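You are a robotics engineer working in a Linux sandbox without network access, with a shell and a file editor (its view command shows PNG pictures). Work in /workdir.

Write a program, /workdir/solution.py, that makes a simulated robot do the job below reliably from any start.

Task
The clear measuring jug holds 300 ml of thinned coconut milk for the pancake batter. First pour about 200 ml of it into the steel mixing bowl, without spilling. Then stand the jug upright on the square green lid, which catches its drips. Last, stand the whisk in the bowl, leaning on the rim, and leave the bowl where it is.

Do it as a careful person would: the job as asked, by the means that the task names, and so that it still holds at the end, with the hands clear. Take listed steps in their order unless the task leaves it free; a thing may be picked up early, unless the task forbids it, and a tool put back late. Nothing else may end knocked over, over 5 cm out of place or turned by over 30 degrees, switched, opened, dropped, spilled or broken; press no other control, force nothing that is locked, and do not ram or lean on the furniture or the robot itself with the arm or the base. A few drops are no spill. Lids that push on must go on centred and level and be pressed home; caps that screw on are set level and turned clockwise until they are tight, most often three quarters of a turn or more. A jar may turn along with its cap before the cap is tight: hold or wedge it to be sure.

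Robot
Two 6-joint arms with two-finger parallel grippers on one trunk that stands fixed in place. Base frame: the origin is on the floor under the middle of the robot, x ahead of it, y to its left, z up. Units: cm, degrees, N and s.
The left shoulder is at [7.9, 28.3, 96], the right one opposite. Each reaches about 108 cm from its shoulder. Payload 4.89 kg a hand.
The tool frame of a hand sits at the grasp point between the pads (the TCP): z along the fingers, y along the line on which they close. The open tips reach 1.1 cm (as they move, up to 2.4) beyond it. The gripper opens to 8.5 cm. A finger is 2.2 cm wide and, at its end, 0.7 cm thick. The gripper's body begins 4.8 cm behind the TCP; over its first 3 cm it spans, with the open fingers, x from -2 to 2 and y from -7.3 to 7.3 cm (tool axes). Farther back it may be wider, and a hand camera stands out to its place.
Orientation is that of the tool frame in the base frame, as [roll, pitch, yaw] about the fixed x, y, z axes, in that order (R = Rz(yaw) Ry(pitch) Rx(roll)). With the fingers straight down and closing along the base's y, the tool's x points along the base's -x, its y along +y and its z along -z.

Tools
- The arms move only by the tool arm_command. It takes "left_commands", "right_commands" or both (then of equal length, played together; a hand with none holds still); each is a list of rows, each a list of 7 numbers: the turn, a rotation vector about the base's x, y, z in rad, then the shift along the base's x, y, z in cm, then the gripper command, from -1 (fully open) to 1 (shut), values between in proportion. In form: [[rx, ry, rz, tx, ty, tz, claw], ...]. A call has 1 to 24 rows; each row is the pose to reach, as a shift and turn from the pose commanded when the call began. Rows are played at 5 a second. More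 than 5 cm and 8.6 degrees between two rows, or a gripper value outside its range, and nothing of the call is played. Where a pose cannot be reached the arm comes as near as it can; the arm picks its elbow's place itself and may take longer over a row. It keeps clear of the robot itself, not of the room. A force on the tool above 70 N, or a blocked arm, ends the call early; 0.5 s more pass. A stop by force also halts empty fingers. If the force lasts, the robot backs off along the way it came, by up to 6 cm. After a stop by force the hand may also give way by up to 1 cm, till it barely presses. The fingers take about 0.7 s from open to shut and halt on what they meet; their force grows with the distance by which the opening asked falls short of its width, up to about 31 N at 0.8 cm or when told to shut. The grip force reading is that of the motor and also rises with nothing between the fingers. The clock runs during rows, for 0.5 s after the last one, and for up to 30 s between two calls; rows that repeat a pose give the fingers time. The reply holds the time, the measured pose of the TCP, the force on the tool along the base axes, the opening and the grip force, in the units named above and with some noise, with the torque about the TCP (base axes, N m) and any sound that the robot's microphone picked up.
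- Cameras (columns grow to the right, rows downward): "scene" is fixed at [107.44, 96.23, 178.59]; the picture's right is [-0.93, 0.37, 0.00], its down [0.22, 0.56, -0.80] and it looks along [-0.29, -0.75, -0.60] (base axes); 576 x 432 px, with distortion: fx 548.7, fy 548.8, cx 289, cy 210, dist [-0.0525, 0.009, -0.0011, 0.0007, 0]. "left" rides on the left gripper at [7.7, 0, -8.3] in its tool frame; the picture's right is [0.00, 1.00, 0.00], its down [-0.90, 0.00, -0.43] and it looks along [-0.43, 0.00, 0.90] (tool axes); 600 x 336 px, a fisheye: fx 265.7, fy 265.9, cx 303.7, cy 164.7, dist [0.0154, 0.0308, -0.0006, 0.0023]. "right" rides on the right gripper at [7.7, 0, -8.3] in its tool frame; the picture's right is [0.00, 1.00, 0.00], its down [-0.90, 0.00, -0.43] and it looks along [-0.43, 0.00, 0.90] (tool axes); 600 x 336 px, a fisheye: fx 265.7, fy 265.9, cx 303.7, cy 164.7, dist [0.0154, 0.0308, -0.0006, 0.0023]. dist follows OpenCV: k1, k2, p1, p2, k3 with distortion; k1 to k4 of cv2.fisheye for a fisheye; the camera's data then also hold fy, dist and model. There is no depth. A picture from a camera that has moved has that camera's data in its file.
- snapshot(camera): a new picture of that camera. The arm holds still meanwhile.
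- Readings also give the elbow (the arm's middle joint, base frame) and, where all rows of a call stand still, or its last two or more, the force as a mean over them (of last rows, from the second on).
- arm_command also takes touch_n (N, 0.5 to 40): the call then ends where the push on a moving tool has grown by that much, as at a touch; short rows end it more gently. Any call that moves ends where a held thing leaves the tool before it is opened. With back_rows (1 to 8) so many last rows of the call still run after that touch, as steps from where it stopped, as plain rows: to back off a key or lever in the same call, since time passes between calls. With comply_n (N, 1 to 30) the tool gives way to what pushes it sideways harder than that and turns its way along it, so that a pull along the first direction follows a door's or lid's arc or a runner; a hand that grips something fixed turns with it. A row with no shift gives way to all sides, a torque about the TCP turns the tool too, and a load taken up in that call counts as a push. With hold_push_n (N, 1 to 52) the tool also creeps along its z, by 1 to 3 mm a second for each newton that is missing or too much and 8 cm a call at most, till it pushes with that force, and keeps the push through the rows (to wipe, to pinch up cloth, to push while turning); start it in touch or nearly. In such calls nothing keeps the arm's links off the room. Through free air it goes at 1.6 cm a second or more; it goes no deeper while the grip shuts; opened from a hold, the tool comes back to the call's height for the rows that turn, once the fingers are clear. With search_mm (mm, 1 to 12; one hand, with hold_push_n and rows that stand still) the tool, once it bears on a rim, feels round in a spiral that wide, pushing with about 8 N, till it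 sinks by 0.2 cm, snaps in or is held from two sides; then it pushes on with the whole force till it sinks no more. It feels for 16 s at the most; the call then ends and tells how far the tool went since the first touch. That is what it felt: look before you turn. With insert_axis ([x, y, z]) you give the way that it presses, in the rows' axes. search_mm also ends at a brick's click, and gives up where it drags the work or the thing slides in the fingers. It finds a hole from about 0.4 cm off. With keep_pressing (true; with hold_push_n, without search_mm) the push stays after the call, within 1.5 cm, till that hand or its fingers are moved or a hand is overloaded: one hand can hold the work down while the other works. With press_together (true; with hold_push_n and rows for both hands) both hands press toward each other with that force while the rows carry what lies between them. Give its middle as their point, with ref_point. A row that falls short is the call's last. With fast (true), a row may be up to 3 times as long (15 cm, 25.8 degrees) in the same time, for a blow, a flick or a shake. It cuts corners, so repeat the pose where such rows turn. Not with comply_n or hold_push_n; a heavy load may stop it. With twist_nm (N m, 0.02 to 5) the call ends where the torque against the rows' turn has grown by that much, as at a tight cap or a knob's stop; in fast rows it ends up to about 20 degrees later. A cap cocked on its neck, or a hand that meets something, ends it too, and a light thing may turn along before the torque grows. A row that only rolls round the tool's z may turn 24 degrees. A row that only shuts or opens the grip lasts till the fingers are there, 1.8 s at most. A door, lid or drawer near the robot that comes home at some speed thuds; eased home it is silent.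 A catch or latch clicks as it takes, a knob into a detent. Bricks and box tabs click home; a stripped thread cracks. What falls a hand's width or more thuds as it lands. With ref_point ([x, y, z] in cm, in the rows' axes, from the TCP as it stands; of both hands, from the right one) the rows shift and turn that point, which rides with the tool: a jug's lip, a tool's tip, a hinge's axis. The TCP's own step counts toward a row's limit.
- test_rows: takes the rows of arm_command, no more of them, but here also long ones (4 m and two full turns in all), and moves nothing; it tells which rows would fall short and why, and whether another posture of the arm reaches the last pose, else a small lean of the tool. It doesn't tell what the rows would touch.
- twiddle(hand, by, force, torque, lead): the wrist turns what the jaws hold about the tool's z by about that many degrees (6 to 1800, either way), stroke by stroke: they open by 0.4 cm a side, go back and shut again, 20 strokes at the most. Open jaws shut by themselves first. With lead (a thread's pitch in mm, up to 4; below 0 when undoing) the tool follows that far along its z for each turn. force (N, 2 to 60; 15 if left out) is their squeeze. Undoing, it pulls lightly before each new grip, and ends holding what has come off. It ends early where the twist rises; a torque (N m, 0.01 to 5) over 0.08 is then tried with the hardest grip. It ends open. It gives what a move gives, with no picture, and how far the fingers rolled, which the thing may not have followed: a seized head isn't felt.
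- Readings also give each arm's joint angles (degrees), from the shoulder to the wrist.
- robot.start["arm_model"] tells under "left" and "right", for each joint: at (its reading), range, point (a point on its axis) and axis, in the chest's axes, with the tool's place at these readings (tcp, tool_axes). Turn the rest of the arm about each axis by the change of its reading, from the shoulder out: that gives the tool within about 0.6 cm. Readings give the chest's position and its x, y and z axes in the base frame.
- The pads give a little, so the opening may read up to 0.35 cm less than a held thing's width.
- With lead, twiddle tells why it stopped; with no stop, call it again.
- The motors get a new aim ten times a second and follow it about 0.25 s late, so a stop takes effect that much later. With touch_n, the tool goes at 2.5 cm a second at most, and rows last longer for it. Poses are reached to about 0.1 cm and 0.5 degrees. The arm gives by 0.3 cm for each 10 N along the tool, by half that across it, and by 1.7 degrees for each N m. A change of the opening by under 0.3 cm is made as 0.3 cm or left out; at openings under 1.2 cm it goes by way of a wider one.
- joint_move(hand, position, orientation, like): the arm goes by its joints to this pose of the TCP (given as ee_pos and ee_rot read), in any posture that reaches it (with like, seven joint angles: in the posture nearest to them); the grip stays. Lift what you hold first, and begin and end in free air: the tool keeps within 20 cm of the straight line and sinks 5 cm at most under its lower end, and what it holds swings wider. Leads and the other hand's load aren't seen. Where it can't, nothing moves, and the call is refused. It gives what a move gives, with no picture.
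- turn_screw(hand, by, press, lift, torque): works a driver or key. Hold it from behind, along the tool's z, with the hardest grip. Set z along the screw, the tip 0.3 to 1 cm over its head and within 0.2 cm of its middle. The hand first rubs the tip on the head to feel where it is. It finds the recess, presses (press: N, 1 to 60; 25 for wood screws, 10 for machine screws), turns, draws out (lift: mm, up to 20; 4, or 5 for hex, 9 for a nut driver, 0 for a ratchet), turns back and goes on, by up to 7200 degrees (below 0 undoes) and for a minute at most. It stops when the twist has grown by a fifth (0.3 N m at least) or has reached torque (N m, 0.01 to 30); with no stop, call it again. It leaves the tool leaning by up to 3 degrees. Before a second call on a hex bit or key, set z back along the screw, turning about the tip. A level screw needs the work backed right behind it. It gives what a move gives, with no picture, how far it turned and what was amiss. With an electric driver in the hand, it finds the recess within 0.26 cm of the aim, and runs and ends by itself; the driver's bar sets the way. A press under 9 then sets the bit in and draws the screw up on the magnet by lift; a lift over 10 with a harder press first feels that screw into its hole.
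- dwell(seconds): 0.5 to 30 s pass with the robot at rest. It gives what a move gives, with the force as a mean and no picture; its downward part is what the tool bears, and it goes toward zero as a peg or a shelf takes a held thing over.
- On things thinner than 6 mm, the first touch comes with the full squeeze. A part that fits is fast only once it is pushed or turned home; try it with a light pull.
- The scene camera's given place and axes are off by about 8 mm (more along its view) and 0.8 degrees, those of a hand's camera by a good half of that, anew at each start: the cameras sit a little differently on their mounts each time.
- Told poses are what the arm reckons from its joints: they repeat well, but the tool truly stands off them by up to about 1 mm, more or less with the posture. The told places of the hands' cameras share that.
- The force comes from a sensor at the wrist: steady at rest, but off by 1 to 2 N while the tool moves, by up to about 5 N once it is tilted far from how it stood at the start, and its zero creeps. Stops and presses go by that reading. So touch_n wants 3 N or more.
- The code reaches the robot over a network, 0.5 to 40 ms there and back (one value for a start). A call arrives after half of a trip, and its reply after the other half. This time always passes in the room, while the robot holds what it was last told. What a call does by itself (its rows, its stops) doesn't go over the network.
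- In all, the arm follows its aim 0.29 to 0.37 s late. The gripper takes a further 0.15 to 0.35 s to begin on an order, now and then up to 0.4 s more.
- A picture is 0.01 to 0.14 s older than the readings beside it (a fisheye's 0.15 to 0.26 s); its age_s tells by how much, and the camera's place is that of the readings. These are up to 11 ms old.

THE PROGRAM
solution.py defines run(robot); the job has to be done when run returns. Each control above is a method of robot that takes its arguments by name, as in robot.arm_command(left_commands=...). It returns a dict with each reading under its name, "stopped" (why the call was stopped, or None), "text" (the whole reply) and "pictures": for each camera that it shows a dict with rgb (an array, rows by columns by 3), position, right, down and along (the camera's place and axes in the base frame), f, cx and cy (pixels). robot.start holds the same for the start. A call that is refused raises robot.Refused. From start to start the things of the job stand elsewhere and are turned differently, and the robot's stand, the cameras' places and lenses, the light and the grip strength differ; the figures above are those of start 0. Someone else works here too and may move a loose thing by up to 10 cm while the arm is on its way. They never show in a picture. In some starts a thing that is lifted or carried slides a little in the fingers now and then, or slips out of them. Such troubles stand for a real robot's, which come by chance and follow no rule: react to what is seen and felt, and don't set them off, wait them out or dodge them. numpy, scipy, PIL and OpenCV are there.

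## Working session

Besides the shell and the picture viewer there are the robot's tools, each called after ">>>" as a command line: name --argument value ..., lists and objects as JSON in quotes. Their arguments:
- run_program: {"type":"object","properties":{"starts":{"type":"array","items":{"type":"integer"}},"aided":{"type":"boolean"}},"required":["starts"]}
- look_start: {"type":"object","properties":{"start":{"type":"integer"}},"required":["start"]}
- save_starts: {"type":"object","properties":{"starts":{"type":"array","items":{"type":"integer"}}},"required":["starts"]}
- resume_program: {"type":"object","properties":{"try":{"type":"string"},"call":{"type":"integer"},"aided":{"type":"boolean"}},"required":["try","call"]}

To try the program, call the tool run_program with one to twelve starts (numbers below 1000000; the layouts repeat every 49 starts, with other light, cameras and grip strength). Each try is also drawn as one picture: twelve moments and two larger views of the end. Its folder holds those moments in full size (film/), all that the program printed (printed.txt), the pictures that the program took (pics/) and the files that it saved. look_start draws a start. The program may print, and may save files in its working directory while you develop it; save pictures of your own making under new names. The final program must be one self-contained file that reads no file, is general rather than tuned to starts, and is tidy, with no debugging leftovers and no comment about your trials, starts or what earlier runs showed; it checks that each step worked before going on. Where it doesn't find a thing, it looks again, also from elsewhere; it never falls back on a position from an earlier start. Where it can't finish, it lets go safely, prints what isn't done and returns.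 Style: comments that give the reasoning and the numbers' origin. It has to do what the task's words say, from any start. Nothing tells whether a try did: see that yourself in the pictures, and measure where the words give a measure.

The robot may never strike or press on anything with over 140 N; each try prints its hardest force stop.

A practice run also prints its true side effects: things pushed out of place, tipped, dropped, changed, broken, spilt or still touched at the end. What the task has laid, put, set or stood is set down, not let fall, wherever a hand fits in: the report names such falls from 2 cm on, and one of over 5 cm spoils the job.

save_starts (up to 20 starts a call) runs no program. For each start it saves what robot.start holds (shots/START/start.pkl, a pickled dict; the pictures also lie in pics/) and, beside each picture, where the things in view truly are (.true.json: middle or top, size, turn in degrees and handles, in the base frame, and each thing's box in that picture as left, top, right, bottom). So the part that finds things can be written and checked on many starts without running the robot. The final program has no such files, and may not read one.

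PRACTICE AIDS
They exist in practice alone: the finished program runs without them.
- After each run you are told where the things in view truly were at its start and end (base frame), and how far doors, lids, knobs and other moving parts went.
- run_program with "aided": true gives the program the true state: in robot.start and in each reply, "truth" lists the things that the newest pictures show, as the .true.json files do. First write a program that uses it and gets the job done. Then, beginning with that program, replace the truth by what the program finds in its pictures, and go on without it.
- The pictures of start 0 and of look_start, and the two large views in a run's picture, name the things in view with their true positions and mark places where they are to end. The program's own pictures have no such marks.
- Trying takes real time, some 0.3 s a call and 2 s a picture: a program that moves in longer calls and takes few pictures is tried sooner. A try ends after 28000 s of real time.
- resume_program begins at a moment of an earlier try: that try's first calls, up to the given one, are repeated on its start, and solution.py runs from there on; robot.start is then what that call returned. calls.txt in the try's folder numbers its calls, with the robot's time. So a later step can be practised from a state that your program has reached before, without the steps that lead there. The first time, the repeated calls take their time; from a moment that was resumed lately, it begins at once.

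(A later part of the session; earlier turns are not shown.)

```bash
cd /workdir && ls -la . src dev tools && cat src/00_head.py src/10_geom.py src/20_arm.py
```

```text
.:
total 56
drwxr-xr-x 10 agent agent  4096 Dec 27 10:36 .
drwxr-xr-x 22 root  root   4096 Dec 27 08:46 ..
drwxr-xr-x  2 agent agent  4096 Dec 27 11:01 dev
drwxr-xr-x  2 agent agent  4096 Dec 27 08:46 pics
drwxr-xr-x 15 agent agent  4096 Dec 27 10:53 runs
drwxr-xr-x 51 agent agent  4096 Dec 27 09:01 shots
-rw-r--r--  1 agent agent 12750 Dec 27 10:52 solution.py
drwxr-xr-x  2 agent agent  4096 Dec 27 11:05 src
drwxr-xr-x  3 agent agent  4096 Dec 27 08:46 start0
drwxr-xr-x  2 agent agent  4096 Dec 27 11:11 tools
drwxr-xr-x  2 agent agent  4096 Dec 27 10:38 v

dev:
total 72
drwxr-xr-x  2 agent agent 4096 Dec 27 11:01 .
drwxr-xr-x 10 agent agent 4096 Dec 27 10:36 ..
-rw-r--r--  1 agent agent  402 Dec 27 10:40 aid.py
-rw-r--r--  1 agent agent 1412 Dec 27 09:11 cam.py
-rw-r--r--  1 agent agent  962 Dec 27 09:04 e1.py
-rw-r--r--  1 agent agent 1958 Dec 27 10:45 e10.py
-rw-r--r--  1 agent agent  882 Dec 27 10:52 e11.py
-rw-r--r--  1 agent agent 1240 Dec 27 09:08 e2.py
-rw-r--r--  1 agent agent 1565 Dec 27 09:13 e3.py
-rw-r--r--  1 agent agent 1071 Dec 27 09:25 e4.py
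-rw-r--r--  1 agent agent 1035 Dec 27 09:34 e5.py
-rw-r--r--  1 agent agent 1659 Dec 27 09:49 e6.py
-rw-r--r--  1 agent agent 1420 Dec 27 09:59 e7.py
-rw-r--r--  1 agent agent 1830 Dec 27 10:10 e8.py
-rw-r--r--  1 agent agent 2022 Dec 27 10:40 e9.py
-rw-r--r--  1 agent agent 1688 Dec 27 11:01 eyes_aided.py
-rw-r--r--  1 agent agent 4256 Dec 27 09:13 lib.py

src:
total 52
drwxr-xr-x  2 agent agent  4096 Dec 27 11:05 .
drwxr-xr-x 10 agent agent  4096 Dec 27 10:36 ..
-rw-r--r--  1 agent agent   665 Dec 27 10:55 00_head.py
-rw-r--r--  1 agent agent  2676 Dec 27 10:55 10_geom.py
-rw-r--r--  1 agent agent  8556 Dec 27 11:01 20_arm.py
-rw-r--r--  1 agent agent  9528 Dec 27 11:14 40_plan.py
-rw-r--r--  1 agent agent 11301 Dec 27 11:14 50_job.py

tools:
total 28
drwxr-xr-x  2 agent agent 4096 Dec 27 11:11 .
drwxr-xr-x 10 agent agent 4096 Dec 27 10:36 ..
-rw-r--r--  1 agent agent 3172 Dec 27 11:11 fake.py
-rw-r--r--  1 agent agent  624 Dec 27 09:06 mont.py
-rw-r--r--  1 agent agent 2764 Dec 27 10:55 plan.py
-rw-r--r--  1 agent agent 1839 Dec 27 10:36 reach.py
-rw-r--r--  1 agent agent  476 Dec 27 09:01 tab.py
"""Pour 200 ml from the jug into the bowl, stand the jug on the green lid, stand the whisk in the bowl.

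Lengths are in cm, angles in degrees, volumes in ml. A pose is a 4 x 4 matrix in the base frame.
"""
import itertools

import cv2
import numpy as np
from scipy.optimize import least_squares
from scipy.spatial.transform import Rotation

COUNTER = 80.0
JUG_HEIGHT, JUG_RIM, JUG_LIP, JUG_REACH = 12.5, 6.45, 8.5, 9.3
BOWL_HEIGHT, BOWL_RIM = 11.4, 11.4
LID_SEAT, LID_HALF = 0.6, 5.35
WHISK_RADIUS = 2.7
SHELF_FRONT, SHELF_UNDERSIDE = 92.0, 142.0
UP = np.array([0.0, 0.0, 1.0])


class Trouble(Exception):
    """A step did not work, and the message says how."""


# ---------------------------------------------------------------- geometry

def pose(position, rotation):
    result = np.eye(4)
    result[:3, :3], result[:3, 3] = rotation, position
    return result


def shift(x, y, z):
    return pose([x, y, z], np.eye(3))


def turn(axis, degrees):
    c, s = np.cos(np.radians(degrees)), np.sin(np.radians(degrees))
    i, j = {"x": (1, 2), "y": (2, 0), "z": (0, 1)}[axis]
    result = np.eye(4)
    result[i, i], result[i, j], result[j, i], result[j, j] = c, -s, s, c
    return result


def nudge(six):
    """The small motion made of a shift (cm) and a rotation vector (degrees)."""
    return pose(six[:3], Rotation.from_rotvec(six[3:], degrees=True).as_matrix())


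def standing(place, heading, height=0.0):
    """The pose of a thing that is upright at this place, this high over the counter."""
    return shift(place[0], place[1], COUNTER + height) @ turn("z", heading)


def apply(frame, points):
    return np.asarray(points) @ frame[:3, :3].T + frame[:3, 3]


def unit(vectors):
    return vectors / np.maximum(np.linalg.norm(vectors, axis=-1, keepdims=True), 1e-9)


def wrap(degrees):
    return (degrees + 180) % 360 - 180


def bearing(vector):
    return np.degrees(np.arctan2(vector[1], vector[0]))


def heading_of(frame):
    return bearing(frame[:2, 0])


def tilt_of(frame):
    return np.degrees(np.arccos(np.clip(frame[2, 2], -1, 1)))


def apart(a, b):
    """The level distance between two poses."""
    return np.linalg.norm(a[:2, 3] - b[:2, 3])


def turn_between(a, b):
    return Rotation.from_matrix(b[:3, :3] @ a[:3, :3].T).as_rotvec()


def blend(a, b, share):
    rotation = Rotation.from_rotvec(turn_between(a, b) * share).as_matrix() @ a[:3, :3]
    return pose(a[:3, 3] + (b[:3, 3] - a[:3, 3]) * share, rotation)


def distance_to_segment(points, a, b):
    share = np.sum((points - a) * (b - a), -1) / np.sum((b - a) ** 2, -1)
    return np.linalg.norm(points - a - np.clip(share, 0, 1)[..., None] * (b - a), axis=-1)


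def paced(keys, cm, degrees):
    """Rows from the first key pose through the others, at most so far apart, easing in and out."""
    lengths = [max(np.linalg.norm(b[:3, 3] - a[:3, 3]) / cm,
                   np.degrees(np.linalg.norm(turn_between(a, b))) / degrees, 1e-6)
               for a, b in zip(keys, keys[1:])]
    marks = np.r_[0, np.cumsum(lengths)]
    steps = np.ones(int(np.ceil(marks[-1])) + 1)
    steps[[0, -1]] = 0.5
    rows = []
    for mark in np.cumsum(steps) / steps.sum() * marks[-1]:
        i = min(np.searchsorted(marks, mark) - 1, len(lengths) - 1)
        rows.append(blend(keys[i], keys[i + 1], (mark - marks[i]) / lengths[i]))
    return rows


# ---------------------------------------------------------------- the arms

class Kinematics:
    """Closed-form kinematics of one arm in the posture it starts in: elbow up, wrist not flipped."""

    # Distances between the joint axes of robot.start["arm_model"]: upper arm, forearm, the wrist's
    # offset from the arm's plane, first to last wrist joint, and from there to the TCP.
    UPPER, FORE, OFFSET, WRIST, HAND = 42.5, 39.2, 13.4, 10.0, 24.2
    # Balls (x, y, z, radius) round the half-open gripper in its own frame: pads, knuckles, body, camera.
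    GRIPPER = np.array([[0, 2.6, -0.5, 1.4], [0, -2.6, -0.5, 1.4], [0, 4.2, -6.5, 2.8], [0, -4.2, -6.5, 2.8],
                        [0, 0, -11, 4.5], [0, 0, -17, 4.5], [7.7, 0, -9.5, 3.0]])

    def __init__(self, model, chest):
        self.base = np.add(model["point"][0], chest)
        self.mirror = np.sign(model["axis"][0][2])
        self.limits = np.delete(model["range"], 2, axis=0)  # the third of the seven readings is a dummy

    def plane(self, azimuth):
        ahead = np.stack([np.cos(azimuth), np.sin(azimuth), 0 * azimuth], -1)
        return ahead, np.cross(UP, ahead)

    def forward(self, joints):
        q = np.radians(joints)
        ahead, side = self.plane(self.mirror * q[0])
        upper, fore, link = (ahead * np.sin(a) + UP * np.cos(a)
                             for a in (q[1], q[1] + q[2], q[1] + q[2] - q[3] + np.pi / 2))
        z = self.mirror * np.cos(q[4]) * side + np.sin(q[4]) * np.cross(side, link)
        x = -link * np.cos(q[5]) - np.cross(z, link) * np.sin(self.mirror * q[5])
        position = (self.base + self.UPPER * upper + self.FORE * fore + self.mirror * self.OFFSET * side
                    + self.WRIST * link + self.HAND * z)
        return pose(position, np.column_stack([x, np.cross(z, x), z]))

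    def inverse(self, tools):
        """For tool poses: the joint angles, the reach left over, and the elbow and wrist points."""
        x, z = tools[..., :3, 0], tools[..., :3, 2]
        wrist = tools[..., :3, 3] - self.HAND * z - self.base
        radius = np.maximum(np.hypot(wrist[..., 0], wrist[..., 1]), self.OFFSET)
        azimuth = np.arctan2(wrist[..., 1], wrist[..., 0]) - self.mirror * np.arcsin(self.OFFSET / radius)
        ahead, side = self.plane(azimuth)
        link = unit(np.cross(z, side))
        knee = wrist - self.WRIST * link
        out, high = np.sum(knee * ahead, -1), knee[..., 2]
        span = np.hypot(out, high)
        bend = np.arccos(np.clip((span ** 2 - self.UPPER ** 2 - self.FORE ** 2) / (2 * self.UPPER * self.FORE), -1, 1))
        lean = np.arctan2(out, high) - np.arctan2(self.FORE * np.sin(bend), self.UPPER + self.FORE * np.cos(bend))
        pitch = lean + bend + np.pi / 2 - np.arctan2(np.sum(link * ahead, -1), link[..., 2])
        swing = np.arccos(np.clip(self.mirror * np.sum(z * side, -1), -1, 1))
        roll = self.mirror * np.arctan2(np.sum(np.cross(x, link) * z, -1), -np.sum(link * x, -1))
        joints = np.degrees(np.stack([self.mirror * azimuth, lean, bend, pitch, swing, roll], -1))
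        middle = self.limits[3].mean()
        joints[..., 3] = wrap(joints[..., 3] - middle) + middle
        elbow = self.UPPER * (ahead * np.sin(lean)[..., None] + UP * np.cos(lean)[..., None])
        forearm_end = knee - self.mirror * self.OFFSET * side
        points = np.stack([elbow, forearm_end, knee, wrist], -2) + self.base
        return joints, self.UPPER + self.FORE - span, points

    def room(self, tools, obstacles=()):
        """How easily the arm takes these poses: the least of its margins, in cm; below 0 it doesn't.

        Obstacles are upright cylinders (x, y, radius, height). Three degrees of a joint count as 1 cm.
        """
        tools = np.asarray(tools)
        joints, reach, points = self.inverse(tools)
        to_limit = np.minimum(joints - self.limits[:, 0], self.limits[:, 1] - joints).min(-1)
        to_singular = 90 - np.abs(joints[..., 4] - 90)
        centres = np.einsum("...ij,kj->...ki", tools[..., :3, :3], self.GRIPPER[:, :3]) + tools[..., None, :3, 3]
        to_forearm = distance_to_segment(centres, points[..., :1, :], points[..., 1:2, :]) - self.GRIPPER[:, 3] - 6
        centres = np.concatenate([centres, points[..., 1:, :]], -2)
        radii = np.r_[self.GRIPPER[:, 3], 7, 7, 7]  # the wrist's housings with their caps
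        above = centres[..., 2] - COUNTER
        to_shelf = np.maximum(SHELF_FRONT - centres[..., 0], SHELF_UNDERSIDE - centres[..., 2]) - radii
        margins = [reach - 0.6, (to_limit - 3) / 3, (to_singular - 20) / 3, to_forearm.min(-1), to_shelf.min(-1),
                   3 * (above - radii)[..., 2:].min(-1)]  # only the pads may come down to the counter
        for x, y, radius, height in obstacles:
            beside = np.hypot(centres[..., 0] - x, centres[..., 1] - y) - radius
            gap = np.hypot(np.maximum(beside, 0), np.maximum(above - height, 0)) - radii
            margins.append(3 * gap.min(-1))  # a third as much room to a thing is as good
        return np.min(margins, axis=0)

    def room_along(self, tools, obstacles=()):
        """The same for a whole path, on which the last joint must not leap across its dead zone."""
        tools = np.asarray(tools)
        roll = self.inverse(tools)[0][..., 5]
        leaps = (np.abs(np.diff(roll, axis=-1)) > 150).any(-1)
        return np.where(leaps, -99.0, self.room(tools, obstacles).min(-1))


class Arm:
    """One arm: keeps track of the pose last commanded, since rows are given relative to that."""

    def __init__(self, robot, side):
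        self.robot, self.side = robot, side
        self.model = Kinematics(robot.start["arm_model"][side], robot.start["chest position"])
        self.reply = robot.start
        self.aim = self.measured
        self.claw = -1.0

    def reading(self, name):
        return self.reply[f"{self.side}_{name}"]

    @property
    def measured(self):
        return pose(self.reading("ee_pos"), Rotation.from_euler("xyz", self.reading("ee_rot"), degrees=True).as_matrix())

    @property
    def joints(self):
        return self.model.inverse(self.aim)[0]

    def play(self, poses, **options):
        """Play rows. Returns whether a touch that was asked for ended them; other stops are trouble."""
        while poses:
            # Up to 24 rows a call, and fewer where their rotation vectors would grow past a quarter turn.
            part = list(itertools.takewhile(lambda p: np.linalg.norm(turn_between(self.aim, p)) < 1.6, poses[:24]))
            poses = poses[len(part):]
            rows = [np.r_[turn_between(self.aim, p), p[:3, 3] - self.aim[:3, 3], self.claw].tolist() for p in part]
            self.reply = self.robot.arm_command(**{self.side + "_commands": rows}, **options)
            self.aim = part[-1]
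            fell_short = "out of reach" in self.reply["text"]
            if self.reply["stopped"] or fell_short:
                self.aim = self.measured
                if "touch_n" in options and not fell_short:
                    return True
                raise Trouble(f"the {self.side} arm stopped: {self.reply['stopped'] or 'out of reach'}")
        return False

    def move(self, *keys, cm=4.5, degrees=7.5, **options):
        return self.play(paced([self.aim, *keys], cm, degrees), **options)

    def rest(self, seconds=0.5):
        self.reply = self.robot.dwell(seconds=seconds)

    def open_to(self, width):
        self.claw = float(np.clip(1 - 2 * width / 8.5, -1, 1))
        self.play([self.aim] * 3)

    def route(self, goal, obstacles):
        """Key poses for the empty hand to a goal, or None. Going by the joints keeps within their limits."""
        start, end = self.joints, self.model.inverse(goal)[0]
        drawn_in = np.r_[(start[0] + end[0]) / 2, 0, 88, 88, 90, (start[5] + end[5]) / 2]
        for stations in ([start, end], [start, drawn_in, end]):
            keys = [self.model.forward(a + (b - a) * share)
                    for a, b in zip(stations, stations[1:]) for share in np.linspace(0, 1, 25)[1:]]
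            ends = self.model.room([self.aim, goal], obstacles).min()
            lowest = min(self.aim[2, 3], goal[2, 3], COUNTER + 18) - 1
            if self.model.room(keys, obstacles).min() >= min(ends, 0) and min(k[2, 3] for k in keys) >= lowest:
                return keys
        return None

    def travel(self, goal, obstacles):
        keys = self.route(goal, obstacles)
        if keys is None:
            raise Trouble(f"the {self.side} arm has no free way")
        self.move(*keys)
```

```bash
cd /workdir && cat src/40_plan.py src/50_job.py
```

```text
# ---------------------------------------------------------------- planning

HEADINGS = np.arange(-180, 180, 15)
CARRY = 13.5  # things travel this high, over the bowl, the jug and the small things on the counter
BACK = 8.0  # a grasp begins this far back, where the camera has the whole jug in view
LEAST, ENOUGH, EASY = -0.3, 1.2, 4.0  # room: what will just do, what a plan should leave, and plenty


def rim_grip(angle, side, lean):
    """The pads on the jug's wall, 1.5 cm under the rim and so many degrees round from the spout.

    They follow the wall's flare. The hand leans along the wall, camera up, toward either side.
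    """
    return (turn("z", angle) @ shift(6.0, 0, JUG_HEIGHT - 1.5) @ turn("y", 6.5)
            @ turn("z", 90 * side) @ turn("y", 180 + lean) @ shift(0, 0, -0.5))


def whisk_grip(side, lean):
    """The pads on the outer half of the handle, which ends up outside the bowl.

    The shut tips reach 2.3 cm past the TCP, so it stays high enough for them to miss the counter.
    """
    back = 1.3 + abs(lean) / 50
    return shift(-9.0, 0, 1.3) @ turn("y", -lean) @ turn("z", 90 + 90 * side) @ turn("y", 180) @ shift(0, 0, -back)


# The jug's slim handle pivots between the pads, and so does the wall at its sides once the jug is
# tipped. Right beside the handle the tipping load presses across the pads, which they bear well.
# Each grip comes with a cost, in cm of room: a moderate lean holds best and gives the camera the best view.
POURING_GRIPS = [(rim_grip(angle, side, lean), abs(lean - 24) / 20)
                 for angle, side, lean in itertools.product((156, -156), (1, -1), (12, 24, 36))]
CARRYING_GRIPS = [(rim_grip(sign * angle, side, lean), (lean - 20) / 14) for sign, angle, side, lean
                  in itertools.product((1, -1), range(50, 151, 10), (1, -1), (20, 34, 48))]
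WHISK_GRIPS = [(whisk_grip(side, lean), abs(lean - 10) / 20 + (side < 0))
               for side, lean in itertools.product((1, -1), (-10, 10, 25, 40, 52))]


def tipped(tilt):
    """The jug tipped about its lip, which stays 4 cm short of the spot that is poured at.

    The lip comes down as far as leaves 2 cm between the jug's belly and the bowl's rim.
    """
    height = np.interp(tilt, [30, 48, 56, 68], [20.8, 16.6, 15.5, 14.6])
    return shift(-4, 0, height) @ turn("y", tilt) @ shift(-JUG_LIP, 0, -JUG_HEIGHT)


def leaning(bowl, heading):
    """The whisk as it comes to rest in the bowl: raised by 40 degrees, its balloon just past the middle."""
    return standing(bowl[:2, 3], heading) @ shift(-5.85, 0, 10.0) @ turn("y", 40) @ shift(0, 0, -WHISK_RADIUS)


def all_round(place, height=0.0):
    return np.array([standing(place[:2, 3], heading, height) for heading in HEADINGS])


class Options:
    """The ways of doing one step with one hold: goals for the thing, and its paths there.

    Each has the room that it leaves the arm, and a score in which room counts the more the less there is.
    """

    def __init__(self, hold, goals, paths, obstacles, cost):
        tools = paths @ hold.grip
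        self.hold, self.goals, self.paths = hold, goals, paths
        self.room = hold.arm.model.room_along(tools, obstacles)
        self.roll = hold.arm.model.inverse(tools[:, 0])[0][:, 5]
        self.score = np.interp(self.room, [LEAST - 0.01, LEAST, ENOUGH, EASY], [-999, -12, -2, 0]) - hold.cost - cost

    def merit(self, roll):
        """The score when coming from this angle of the last joint: a long swing of the wrist costs."""
        return self.score - np.interp(np.abs(self.roll - roll), [0, 150, 200, 350], [0, 1, 4, 5])

    def before(self, later):
        """Count in the best of the next step's options with the same hold."""
        self.score = self.score + later.merit(self.roll[:, None]).max(-1)
        self.room = np.minimum(self.room, later.room.max())
        return self

    def best(self):
        """The best option from where the arm is now: the pose overhead, and the goal."""
        if self.room.max() < LEAST:
            raise Trouble(f"the {self.hold.arm.side} arm cannot reach far enough")
        best = np.argmax(self.merit(self.hold.arm.joints[5]))
        return self.paths[best, 0], self.goals[best]


class Hold:
    """A way to hold a thing: the arm, and the pose of its tool in the thing's frame."""

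    def __init__(self, arm, grip, cost=0.0):
        self.arm, self.grip, self.cost = arm, grip, cost

    def visits(self, places, obstacles, cost=0.0):
        """Setting the thing down in these poses, or taking it from there.

        A path runs from overhead, a little nearer the shoulder to save reach, straight down the last
        4 cm to the place itself; then comes the empty hand's way back.
        """
        overhead = places.copy()
        overhead[:, :3, 3] += CARRY * UP + 4.0 * unit((self.arm.model.base - places[:, :3, 3]) * [1, 1, 0])
        drawn_back = places @ self.grip @ shift(0, 0, -BACK) @ np.linalg.inv(self.grip)
        paths = np.stack([overhead, shift(0, 0, 4) @ places, places, drawn_back], 1)
        return Options(self, places, paths, obstacles, cost)

    def pours(self, bowl, jug, obstacles):
        """Pouring, never from the back wall: best from where the jug stands and at the bowl's middle."""
        headings, nearer = (grid.ravel() for grid in np.meshgrid(np.arange(-125, 126, 5), (0, 3)))
        inward = unit(self.arm.model.base[:2] - bowl[:2, 3])
        spots = np.array([standing(bowl[:2, 3] + inward * n, heading) for heading, n in zip(headings, nearer)])
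        path = np.array([shift(0, 0, 4) @ tipped(30)] + [tipped(tilt) for tilt in (30, 48, 60, 74)])
        cost = np.abs(wrap(headings - bearing(bowl[:2, 3] - jug[:2, 3]))) / 60 + nearer
        return Options(self, spots, spots[:, None] @ path, obstacles, cost)

    def way(self, start, goal, rise, obstacles):
        """Tool poses that carry the thing from one pose to another, turning it about the vertical.

        The last joint can't cross from +175 to -175 degrees, so the turn may go the long way round.
        On that way the hand leans away from the robot, so the thing is drawn near the shoulder for it.
        """
        model, shares = self.arm.model, np.linspace(0, 1, 41)
        line = start[:3, 3] + np.outer(shares, goal[:3, 3] - start[:3, 3])
        outward = (line - model.base) * [1, 1, 0]
        azimuth = bearing(outward.T) - bearing(outward[0])
        short = wrap(heading_of(goal) - heading_of(start) - azimuth[-1])
        midway = np.sin(np.pi / 2 * np.clip(4 * np.minimum(shares, 1 - shares), 0, 1))[:, None]
        ends = model.room([start @ self.grip, goal @ self.grip], obstacles).min()
        for radius, swing in itertools.product((200, 85, 76, 68, 60), (short, short - np.copysign(360, short))):
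            excess = np.maximum(np.linalg.norm(outward, axis=1, keepdims=True) - radius, 0)
            positions = line + midway * (rise * UP - excess * unit(outward))
            headings = azimuth + swing * (np.clip(1.5 * shares - 0.25, 0, 1) if excess.any() else shares)
            unswung = turn("z", -headings[-1]) @ goal
            tools = [pose(position, (turn("z", heading) @ blend(start, unswung, share))[:3, :3]) @ self.grip
                     for position, heading, share in zip(positions, headings, shares)]
            if model.room_along(tools, obstacles) >= min(ends - 0.4, ENOUGH):
                return tools[1:]
        raise Trouble(f"the {self.arm.side} arm has no free way with its load")


def best_taking(onward, place, obstacles):
    """Given each hold's options for the next step: the best hold's way of taking the thing, and those options."""
    pairs = [(later.hold.visits(place[None], obstacles).before(later), later) for later in onward]
    return max(pairs, key=lambda pair: pair[0].score[0])


def stopovers(jug, others, obstacles):
    """Poses to stand the jug in for a new grip: where it stood, or on the way to the job's other things.

    Between them the counter is free, as long as the handle keeps clear of the things themselves.
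    """
    here = jug[:2, 3]
    ways = [unit(a[:2, 3] + b[:2, 3] - 2 * here) for a, b in itertools.combinations_with_replacement(others, 2)]
    places = [here] + [here + way * far for way in ways for far in (5, 10, 16, 22)]
    clear = [min(np.hypot(p[0] - x, p[1] - y) - radius for x, y, radius, _ in obstacles) for p in places]
    places = [p for p, gap in zip(places, clear) if gap > JUG_REACH + 1.5] or [here]
    return np.array([standing(p, heading) for p in places for heading in HEADINGS])


def relays(holds, stops, origin, onward, obstacles):
    """For each hold, the options of standing the jug at a stopover from which another hold can go on."""
    onward = sorted(onward, key=lambda later: -later.score.max())[:60]
    further = np.max([later.hold.visits(stops, obstacles).before(later).score for later in onward], axis=0)
    cost = np.linalg.norm(stops[:, :2, 3] - origin[:2, 3], axis=1) / 15 - further
    promising = np.argsort(cost)[:150]
    return [hold.visits(stops[promising], obstacles, cost[promising]) for hold in holds]


def viewing(eye, target, down):
    """The tool pose whose camera looks from the eye at the target, with that heading down in its picture."""
    along = unit(np.subtract(target, eye))
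    right = unit(np.cross(turn("z", down)[:3, 0], along))
    mount = shift(7.7, 0, -8.3) @ turn("y", -25.5) @ turn("z", 90)  # from the camera's data
    return pose(eye, np.column_stack([right, np.cross(along, right), along])) @ np.linalg.inv(mount)

# ---------------------------------------------------------------- the job

# Where the left camera stands, what it looks at, and which way is down in its picture; the right one
# mirrors this. The three survey views differ in slant and roll, which is what shows a camera's errors.
SURVEY = [((56, 22, 126), (74, 20), 0), ((72, 40, 120), (78, 20), -65), ((68, 2, 120), (78, 24), 60)]
LOOKOUT = ((36, 60, 126), (74, 4), -55)


class Job:
    def __init__(self, robot):
        self.arms = [Arm(robot, side) for side in ("left", "right")]
        self.eyes = Eyes(robot)
        self.place = {}  # where each thing last stood or lay
        self.held, self.hold = None, None

    # ------------------------------------------------------------ looking

    def aim_camera(self, arm, eye, target, down):
        mirror = np.array([1, 1 if arm.side == "left" else -1, 1])
        tool = viewing(eye * mirror, np.r_[target, COUNTER] * mirror, down * mirror[1])
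        if not np.allclose(tool, arm.aim, atol=1e-3):
            arm.travel(tool, self.obstacles())

    def park(self, arm):
        self.aim_camera(arm, *LOOKOUT)

    def use(self, arm):
        """Only one arm at a time is over the counter; the other watches from the side."""
        self.park(self.other(arm))

    def other(self, arm):
        return self.arms[arm is self.arms[0]]

    def look(self, arm):
        arm.rest()  # a picture is up to 0.26 s old, and the arm must have stood still by then
        return self.eyes.view(arm.side, arm.reading("gripper_width"))

    def look_from_all_sides(self, arm):
        other = self.other(arm)
        return [self.look(arm), self.eyes.view(other.side, other.reading("gripper_width")), self.eyes.view("scene")]

    def survey(self):
        views = []
        for arm in self.arms[::-1]:
            self.use(arm)
            for station in SURVEY:
                self.aim_camera(arm, *station)
                views.append(self.look(arm))
        views.append(self.eyes.view("scene"))
        self.eyes.calibrate(views)
        for name in ("bowl", "lid", "jug", "whisk"):
            self.place[name] = self.eyes.find(name, views)

    def update(self, name, views):
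        """Find a thing again, near where it was. Returns whether it has stayed there."""
        before = self.place[name]
        self.place[name] = now = self.eyes.find(name, views, before)
        turned = abs(wrap(heading_of(now) - heading_of(before))) if name in ("jug", "whisk") else 0
        return apart(now, before) < 1.5 and turned < 12

    def obstacles(self, *without):
        """The things on the counter as upright cylinders."""
        shapes = {"bowl": [(0, BOWL_RIM, BOWL_HEIGHT)], "lid": [(0, 7.0, 1.1)],
                  "jug": [(0, 6.7, 13.2), (-8, 1.5, 11.3), (7.5, 1.2, 13.2)],
                  "whisk": [(-12, 2, 2.5), (-7, 2, 2.5), (-2, 2, 3), (4, 2.5, 5), (11, 3.5, 5.4)]}
        return [(*apply(place, [x, 0, 0])[:2], radius, height) for name, place in self.place.items()
                if name not in without and name != self.held for x, radius, height in shapes[name]]

    def holds(self, grips):
        return [Hold(arm, *grip) for arm in self.arms for grip in grips]

    # ------------------------------------------------------------ taking and setting down

    def take(self, name, taking):
        """Take a thing up. Returns False if a close look shows that it has been moved."""
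        hold, arm = taking.hold, taking.hold.arm
        opening, least, most = GRASPS[name]
        self.use(arm)
        arm.open_to(opening)
        arm.travel(taking.paths[0, 3] @ hold.grip, self.obstacles())
        if not self.update(name, [self.look(arm)]):
            return False
        overhead, above, there, back = hold.visits(self.place[name][None], []).paths[0] @ hold.grip
        arm.move(back)
        if arm.move(there, cm=0.5, touch_n=8):
            arm.move(back, cm=2)
            raise Trouble(f"the fingers met something on the way to the {name}")
        arm.open_to(0)
        if not least < arm.reading("gripper_width") < most:
            arm.open_to(opening)
            arm.move(back, cm=2)
            raise Trouble(f"the fingers missed the {name}")
        self.held, self.hold = name, Hold(arm, hold.grip)
        arm.move(above, cm=1.5)
        self.see_grip(self.look(arm))
        arm.move(overhead, cm=3)
        return True

    def see_grip(self, view):
        """Measure how the thing really sits in the fingers."""
        seen = self.eyes.find_held(self.held, view, self.carried)
        self.hold.grip = np.linalg.inv(seen) @ self.hold.arm.aim

    @property
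    def carried(self):
        return self.hold.arm.aim @ np.linalg.inv(self.hold.grip)

    def carry(self, goal):
        rise = 4.0 if self.held == "whisk" else 0.0  # the whisk's ends may swing over the jug on its lid
        self.hold.arm.move(*self.hold.way(self.carried, goal, rise, self.obstacles()), cm=3.5, degrees=7)

    def lower(self, goal, past):
        """Bring the thing down on its place until it is felt there, let go and draw back."""
        arm, name = self.hold.arm, self.held
        arm.move(shift(0, 0, 4) @ goal @ self.hold.grip, cm=3)
        self.see_grip(self.look(arm))
        tool = goal @ self.hold.grip
        arm.move(shift(0, 0, 1.2) @ tool, cm=1.5)
        arm.move(shift(0, 0, -past) @ tool, cm=0.25, touch_n=4)
        self.place[name] = goal
        self.held = self.hold = None
        arm.open_to(GRASPS[name][0])
        arm.move(arm.aim @ shift(0, 0, -BACK), cm=2)

    def set_down(self, options):
        overhead, goal = options.best()
        self.carry(overhead)
        self.lower(goal, 0.6)

    def stopover(self, holds, onward):
        stops = stopovers(self.place["jug"], [self.place[n] for n in ("bowl", "lid", "whisk")], self.obstacles("jug"))
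        return relays(holds, stops, self.place["jug"], onward, self.obstacles("jug"))

    def fetch_jug(self, onward):
        """Take the jug in a hold with which it can go on; if it stands badly for that, first stand it better."""
        wanted = min(ENOUGH, max(later.room.max() for later in onward()))
        for _ in range(6):
            obstacles = self.obstacles("jug")
            taking, later = best_taking(onward(), self.place["jug"], obstacles)
            if taking.room[0] >= wanted:
                if self.take("jug", taking):
                    return
                continue
            holds = [hold for hold in self.holds(CARRYING_GRIPS)
                     if hold.visits(self.place["jug"][None], obstacles).room[0] > LEAST]
            if not holds:
                raise Trouble("the jug is out of reach")
            taking, later = best_taking(self.stopover(holds, onward()), self.place["jug"], obstacles)
            if taking.score[0] < -900:
                raise Trouble("neither arm can reach far enough")
            if self.take("jug", taking):
                self.set_down(later)
                self.update("jug", [self.look(taking.hold.arm)])
                wanted = LEAST
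        raise Trouble("the jug could not be taken")

    # ------------------------------------------------------------ the three steps

    def onto_lid(self, hold):
        return hold.visits(all_round(self.place["lid"], LID_SEAT), self.obstacles("jug", "lid"))

    def pouring(self, holds):
        """The options for pouring, if possible only those from which the lid can be reached as well."""
        def pours():
            return [hold.pours(self.place["bowl"], self.place["jug"], self.obstacles("jug")) for hold in holds]

        through = [option.before(self.onto_lid(option.hold)) for option in pours()]
        return through if max(option.room.max() for option in through) > (LEAST if self.held else 0.5) else pours()

    def pour(self):
        self.fetch_jug(lambda: self.pouring(self.holds(POURING_GRIPS)))
        arm = self.hold.arm
        overhead, spot = self.pouring([self.hold])[0].best()
        self.carry(overhead)
        if not self.update("bowl", self.look_from_all_sides(arm)):
            overhead, spot = self.pouring([self.hold])[0].best()
            self.carry(overhead)
        def tip(*tilts, **kw):
            arm.move(*[spot @ tipped(t) @ self.hold.grip for t in tilts], **kw)
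        tip(30, 42, cm=2, degrees=4)
        self.eyes.tag='v0'; self.see_grip(self.look(arm))
        for tilt in (61, 66):
            tip(48, 52, cm=2, degrees=4); tip(56, tilt, degrees=0.7); arm.rest(4)
            self.eyes.tag=f'at{tilt}'; self.look_from_all_sides(arm)
            tip(56, 48, 42, degrees=4); arm.rest(1)
            self.eyes.tag=f'v{tilt}'; self.see_grip(self.look(arm))
        self.eyes.tag=''
        tip(30, degrees=4); arm.move(overhead @ self.hold.grip)

    def stand_jug(self):
        def onward():
            return [self.onto_lid(hold) for hold in self.holds(CARRYING_GRIPS)]

        if self.held and self.onto_lid(self.hold).room.max() < LEAST:
            arm = self.hold.arm
            self.set_down(self.stopover([self.hold], onward())[0])
            self.update("jug", [self.look(arm)])
        if not self.held:
            self.fetch_jug(onward)
        arm = self.hold.arm
        overhead, goal = self.onto_lid(self.hold).best()
        beside = shift(*(9 * unit((goal - goal @ self.hold.grip)[:3, 3] * [1, 1, 0]))) @ overhead
        self.carry(beside if arm.model.room(beside @ self.hold.grip, self.obstacles()) > ENOUGH else overhead)
        self.update("lid", self.look_from_all_sides(arm))
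        self.set_down(self.onto_lid(self.hold))
        self.update("jug", [self.look(arm)])

    def into_bowl(self, hold):
        return hold.visits(np.array([leaning(self.place["bowl"], heading) for heading in HEADINGS]),
                           self.obstacles("bowl", "whisk"))

    def stand_whisk(self):
        for _ in range(3):
            taking, later = best_taking([self.into_bowl(hold) for hold in self.holds(WHISK_GRIPS)],
                                 self.place["whisk"], self.obstacles("whisk"))
            if taking.room[0] < LEAST:
                raise Trouble("the whisk is out of reach")
            self.use(taking.hold.arm)
            arm = taking.hold.arm
            B = self.place["bowl"][:3, 3]; eye = B + 30 * UP + unit((arm.model.base - B) * [1, 1, 0]) * 8
            for dn in (0, 40, -40):
                T = viewing(eye, B, dn)
                if arm.model.room(T, self.obstacles()) > 0:
                    arm.travel(T, self.obstacles()); self.eyes.tag = 'bowltop'; self.look(arm); self.eyes.tag = ''; break
            if self.take("whisk", taking):
                break
        arm = self.hold.arm
        self.carry(self.into_bowl(self.hold).best()[0])
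        self.update("bowl", self.look_from_all_sides(arm))
        overhead, goal = self.into_bowl(self.hold).best()
        self.carry(overhead)
        self.lower(goal, 0.0)
        self.eyes.tag = 'end'; self.look_from_all_sides(arm)


GRASPS = {"jug": (2.5, 0.2, 1.0), "whisk": (4.5, 1.5, 2.4)}


def run(robot):
    job = Job(robot)
    try:
        job.survey()
        job.pour()
        job.stand_jug()
        job.stand_whisk()
        for arm in job.arms:
            job.park(arm)
    except Trouble as trouble:
        print("TROUBLE", trouble)
    finally:
        job.eyes.save()
```

```bash
cd /workdir && cat dev/eyes_aided.py dev/aid.py dev/cam.py tools/fake.py tools/mont.py
```

```text
import pickle, inspect
NAMES={'jug':'measuring jug','bowl':'steel mixing bowl','lid':'green tub lid','whisk':'whisk'}
class Eyes:
    def __init__(s,robot): s.robot=robot; s.log=[]; s.tag=''; s.known={}
    def view(s,camera,opening=None):
        r=s.robot.snapshot(camera=camera); t=r['truth']; t=t['things'] if isinstance(t,dict) else t
        t={x['name']:x for x in t}
        for k,v in t.items():
            if k in NAMES.values() and k in s.known and np.linalg.norm(np.subtract(v['centre'],s.known[k]['centre']))>.3 and k in('steel mixing bowl','green tub lid'): print('MOVED',k,s.known[k]['centre'],v['centre'],len(s.log))
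        s.known.update(t)
        v=dict(camera=camera,pic=r['pictures'][camera],opening=opening,truth=dict(s.known),fresh=list(t),tag=s.tag,stack=[f.function for f in inspect.stack()[1:6]]); s.log.append(v); return v
    def calibrate(s,views): pass
    def find(s,name,views,near=None):
        views[0].setdefault('find',[]).append(name)
        t=s.known[NAMES[name]]; P=standing(t['centre'],t['yaw'],t['foot_top_z'][0]-80)
        if name=='jug': P=P@turn('z',180)@shift(.35,0,0)
        if near is not None and apart(P,near)>.6: print('ELSEWHERE',name,(P-near)[:2,3].round(1),round(wrap(heading_of(P)-heading_of(near))),len(s.log))
        return P
    def find_held(s,name,view,guess):
        view['held']=(name,guess); t=s.known[NAMES[name]]
        c=apply(guess,[-.35,0,6.3] if name=='jug' else [0,0,2.7]); print('held',name,s.tag,(t['centre']-c).round(1),t['tilt'],round(tilt_of(guess)),round(wrap(t['yaw']+180*(name=='jug')-heading_of(guess))),view['opening'])
        return guess
    def save(s): pickle.dump(s.log,open('views.pkl','wb'))
import pickle
def truth(rep):
    t=rep['truth']; t=t['things'] if isinstance(t,dict) else t
    return {x['name']:x for x in t}
def true_jug(rep):
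    j=truth(rep)['measuring jug']; return standing(j['centre'],j['yaw']+180,j['foot_top_z'][0]-80)@shift(.35,0,0)
def true_whisk(rep):
    w=truth(rep)['whisk']; h=np.array(w['handles'][0]); c=np.array(w['centre']); d=c-h
    return standing(c,w['yaw'])
import numpy as np, cv2
def project(pic,P):
    d=np.asarray(P,float)-pic['position']
    x,y,z=d@pic['right'],d@pic['down'],d@pic['along']; k=pic['dist']
    if pic['model']=='fisheye':
        r=np.hypot(x,y)+1e-9; t=np.arctan2(r,z); t2=t*t
        s=t*(1+t2*(k[0]+t2*(k[1]+t2*(k[2]+t2*k[3]))))/r; u,v=x*s,y*s
    else:
        x,y=x/z,y/z; r2=x*x+y*y; s=1+r2*(k[0]+r2*(k[1]+r2*k[4]))
        u=x*s+2*k[2]*x*y+k[3]*(r2+2*x*x); v=y*s+k[2]*(r2+2*y*y)+2*k[3]*x*y
    return np.stack([pic['cx']+pic['f']*u,pic['cy']+pic['fy']*v],-1)
def warp(pic,P,img=None):
    uv=project(pic,P).astype(np.float32)
    return cv2.remap(pic['rgb'] if img is None else img,uv[...,0],uv[...,1],cv2.INTER_CUBIC)
def plane(o,a,b,ra,rb,res):
    A,B=np.meshgrid(np.arange(ra[0],ra[1],res),np.arange(rb[1],rb[0],-res))
    return np.asarray(o)+A[...,None]*np.asarray(a)+B[...,None]*np.asarray(b)
def grid(im,ra,rb,res):
    im=im.copy(); o=im.copy()
    for a in range(int(np.ceil(ra[0])),int(ra[1])+1):
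        x=int(round((a-ra[0])/res)); cv2.line(o,(x,0),(x,im.shape[0]),(255,0,0) if a%5==0 else (255,255,0),1)
        cv2.putText(im,str(a),(x-6,12),0,.35,(255,0,0),1)
    for b in range(int(np.ceil(rb[0])),int(rb[1])+1):
        y=int(round((rb[1]-b)/res)); cv2.line(o,(0,y),(im.shape[1],y),(255,0,0) if b%5==0 else (255,255,0),1)
        cv2.putText(im,str(b),(0,y+4),0,.35,(255,0,0),1)
    return cv2.addWeighted(im,.75,o,.25,0)
"""dry run of the job with a fake robot: kinematics and logic only"""
import sys,json,pickle,time,traceback
src=''.join(open(f'/workdir/src/{f}').read() for f in ('00_head.py','10_geom.py','20_arm.py','40_plan.py','50_job.py')); exec(src)
NAMES={'jug':'measuring jug','bowl':'steel mixing bowl','lid':'green tub lid','whisk':'whisk'}
class Robot:
    def __init__(s,st):
        s.start=pickle.load(open(f'/workdir/shots/{st}/start.pkl','rb')); s.r=dict(s.start); s.t=0; s.calls=0; s.minroom=99
    def arm_command(s,left_commands=None,right_commands=None,**kw):
        side='left' if left_commands else 'right'; rows=np.array(left_commands or right_commands); s.t+=len(rows)*.2+.5; s.calls+=1
        d=np.diff(np.r_[np.zeros((1,7)),rows],axis=0); assert np.linalg.norm(d[:,3:6],axis=1).max()<=5 and np.linalg.norm(d[:,:3],axis=1).max()<=.15
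        arm=[a for a in job.arms if a.side==side][0]
        T=[pose(arm.aim[:3,3]+r[3:6],Rotation.from_rotvec(r[:3]).as_matrix()@arm.aim[:3,:3]) for r in rows]
        s.minroom=min(s.minroom,float(arm.model.room_along([arm.aim]+T)))
        s.r=dict(s.r); s.r[side+'_gripper_width']=max((1-rows[-1][6])*4.25,2. if job.stage=='whisk' else .5); s.r['text']=''; s.r['stopped']=None; return s.r
    def dwell(s,seconds): s.t+=seconds; s.calls+=1; return s.r
class Eyes:
    def __init__(s,robot): pass
    def view(s,*a): return None
    def calibrate(s,v): pass
    def find(s,name,views,near=None): return TRUE[name] if near is None else near
    def find_held(s,n,v,g): return g
rng=np.random.default_rng(int(sys.argv[1]) if len(sys.argv)>1 else 0); noise=float(sys.argv[2]) if len(sys.argv)>2 else 0
def jog(c):
    a=rng.uniform(0,6.28); return np.array(c[:2])+noise*np.array([np.cos(a),np.sin(a)])
_take=Job.take; _lower=Job.lower
def take(s,name,t):
    global o; s.stage=name; o+=f' | {name} {t.hold.arm.side[0].upper()} {t.room[0]:.1f} q6 {t.roll[0]:.0f}'; return _take(s,name,t)
def lower(s,goal,*a):
    global o; o+=f' ->q6 {s.hold.arm.joints[5]:.0f} {apart(goal,s.place[s.held]):.0f}cm {wrap(heading_of(goal)-heading_of(s.place[s.held])):.0f}'; return _lower(s,goal,*a)
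Job.take=take; Job.lower=lower
for st in ([int(x) for x in sys.argv[3:]] or range(49)):
    th={}
    for c in ('scene','left','right'):
        for t in json.load(open(f'/workdir/shots/{st}/pics/000_{c}.true.json'))['things']: th.setdefault(t['name'],t)
    TRUE={k:standing(jog(th[v]['centre']),th[v]['yaw']+rng.uniform(-3,3)*noise) for k,v in NAMES.items()}; TRUE['jug']=TRUE['jug']@turn('z',180)@shift(.35,0,0)
    if apart(TRUE['jug'],TRUE['bowl'])<21 or apart(TRUE['jug'],TRUE['lid'])<16 or min(np.linalg.norm(apply(TRUE['whisk'],[x,0,0])[:2]-TRUE[k][:2,3])-r for x in (-14,-7,0,7,14) for k,r in (('bowl',13),('lid',8),('jug',9)))<0: continue
    robot=Robot(st); job=Job(robot); job.stage=''; o=''; t0=time.time()
    try:
        job.survey(); job.pour(); job.stand_jug(); job.stand_whisk(); [job.park(a) for a in job.arms]
    except Trouble as e: o+=' !!! '+str(e)+' '+str([f.name for f in traceback.extract_tb(e.__traceback__)][1:])
    print(f'{st:2d} {robot.t:.0f}s {robot.calls} room {robot.minroom:.1f} cpu {time.time()-t0:.1f}'+o)
import sys,cv2,numpy as np
out=sys.argv[1]; cols=int(sys.argv[2]); sc=float(sys.argv[3]); fs=sys.argv[4:]
ims=[cv2.imread(f) for f in fs]
h=max(i.shape[0] for i in ims); w=max(i.shape[1] for i in ims)
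ims=[cv2.resize(cv2.copyMakeBorder(i,0,h-i.shape[0],0,w-i.shape[1],0),None,fx=sc,fy=sc,interpolation=cv2.INTER_CUBIC if sc>1 else cv2.INTER_AREA) for i in ims]
ims=[cv2.putText(i,f.split('/')[-1][:-4],(5,18),0,0.6,(0,0,255),2) for i,f in zip(ims,fs)]
while len(ims)%cols: ims.append(np.zeros_like(ims[0]))
cv2.imwrite(out,np.vstack([np.hstack(ims[r:r+cols]) for r in range(0,len(ims),cols)]),[cv2.IMWRITE_JPEG_QUALITY,90])
```

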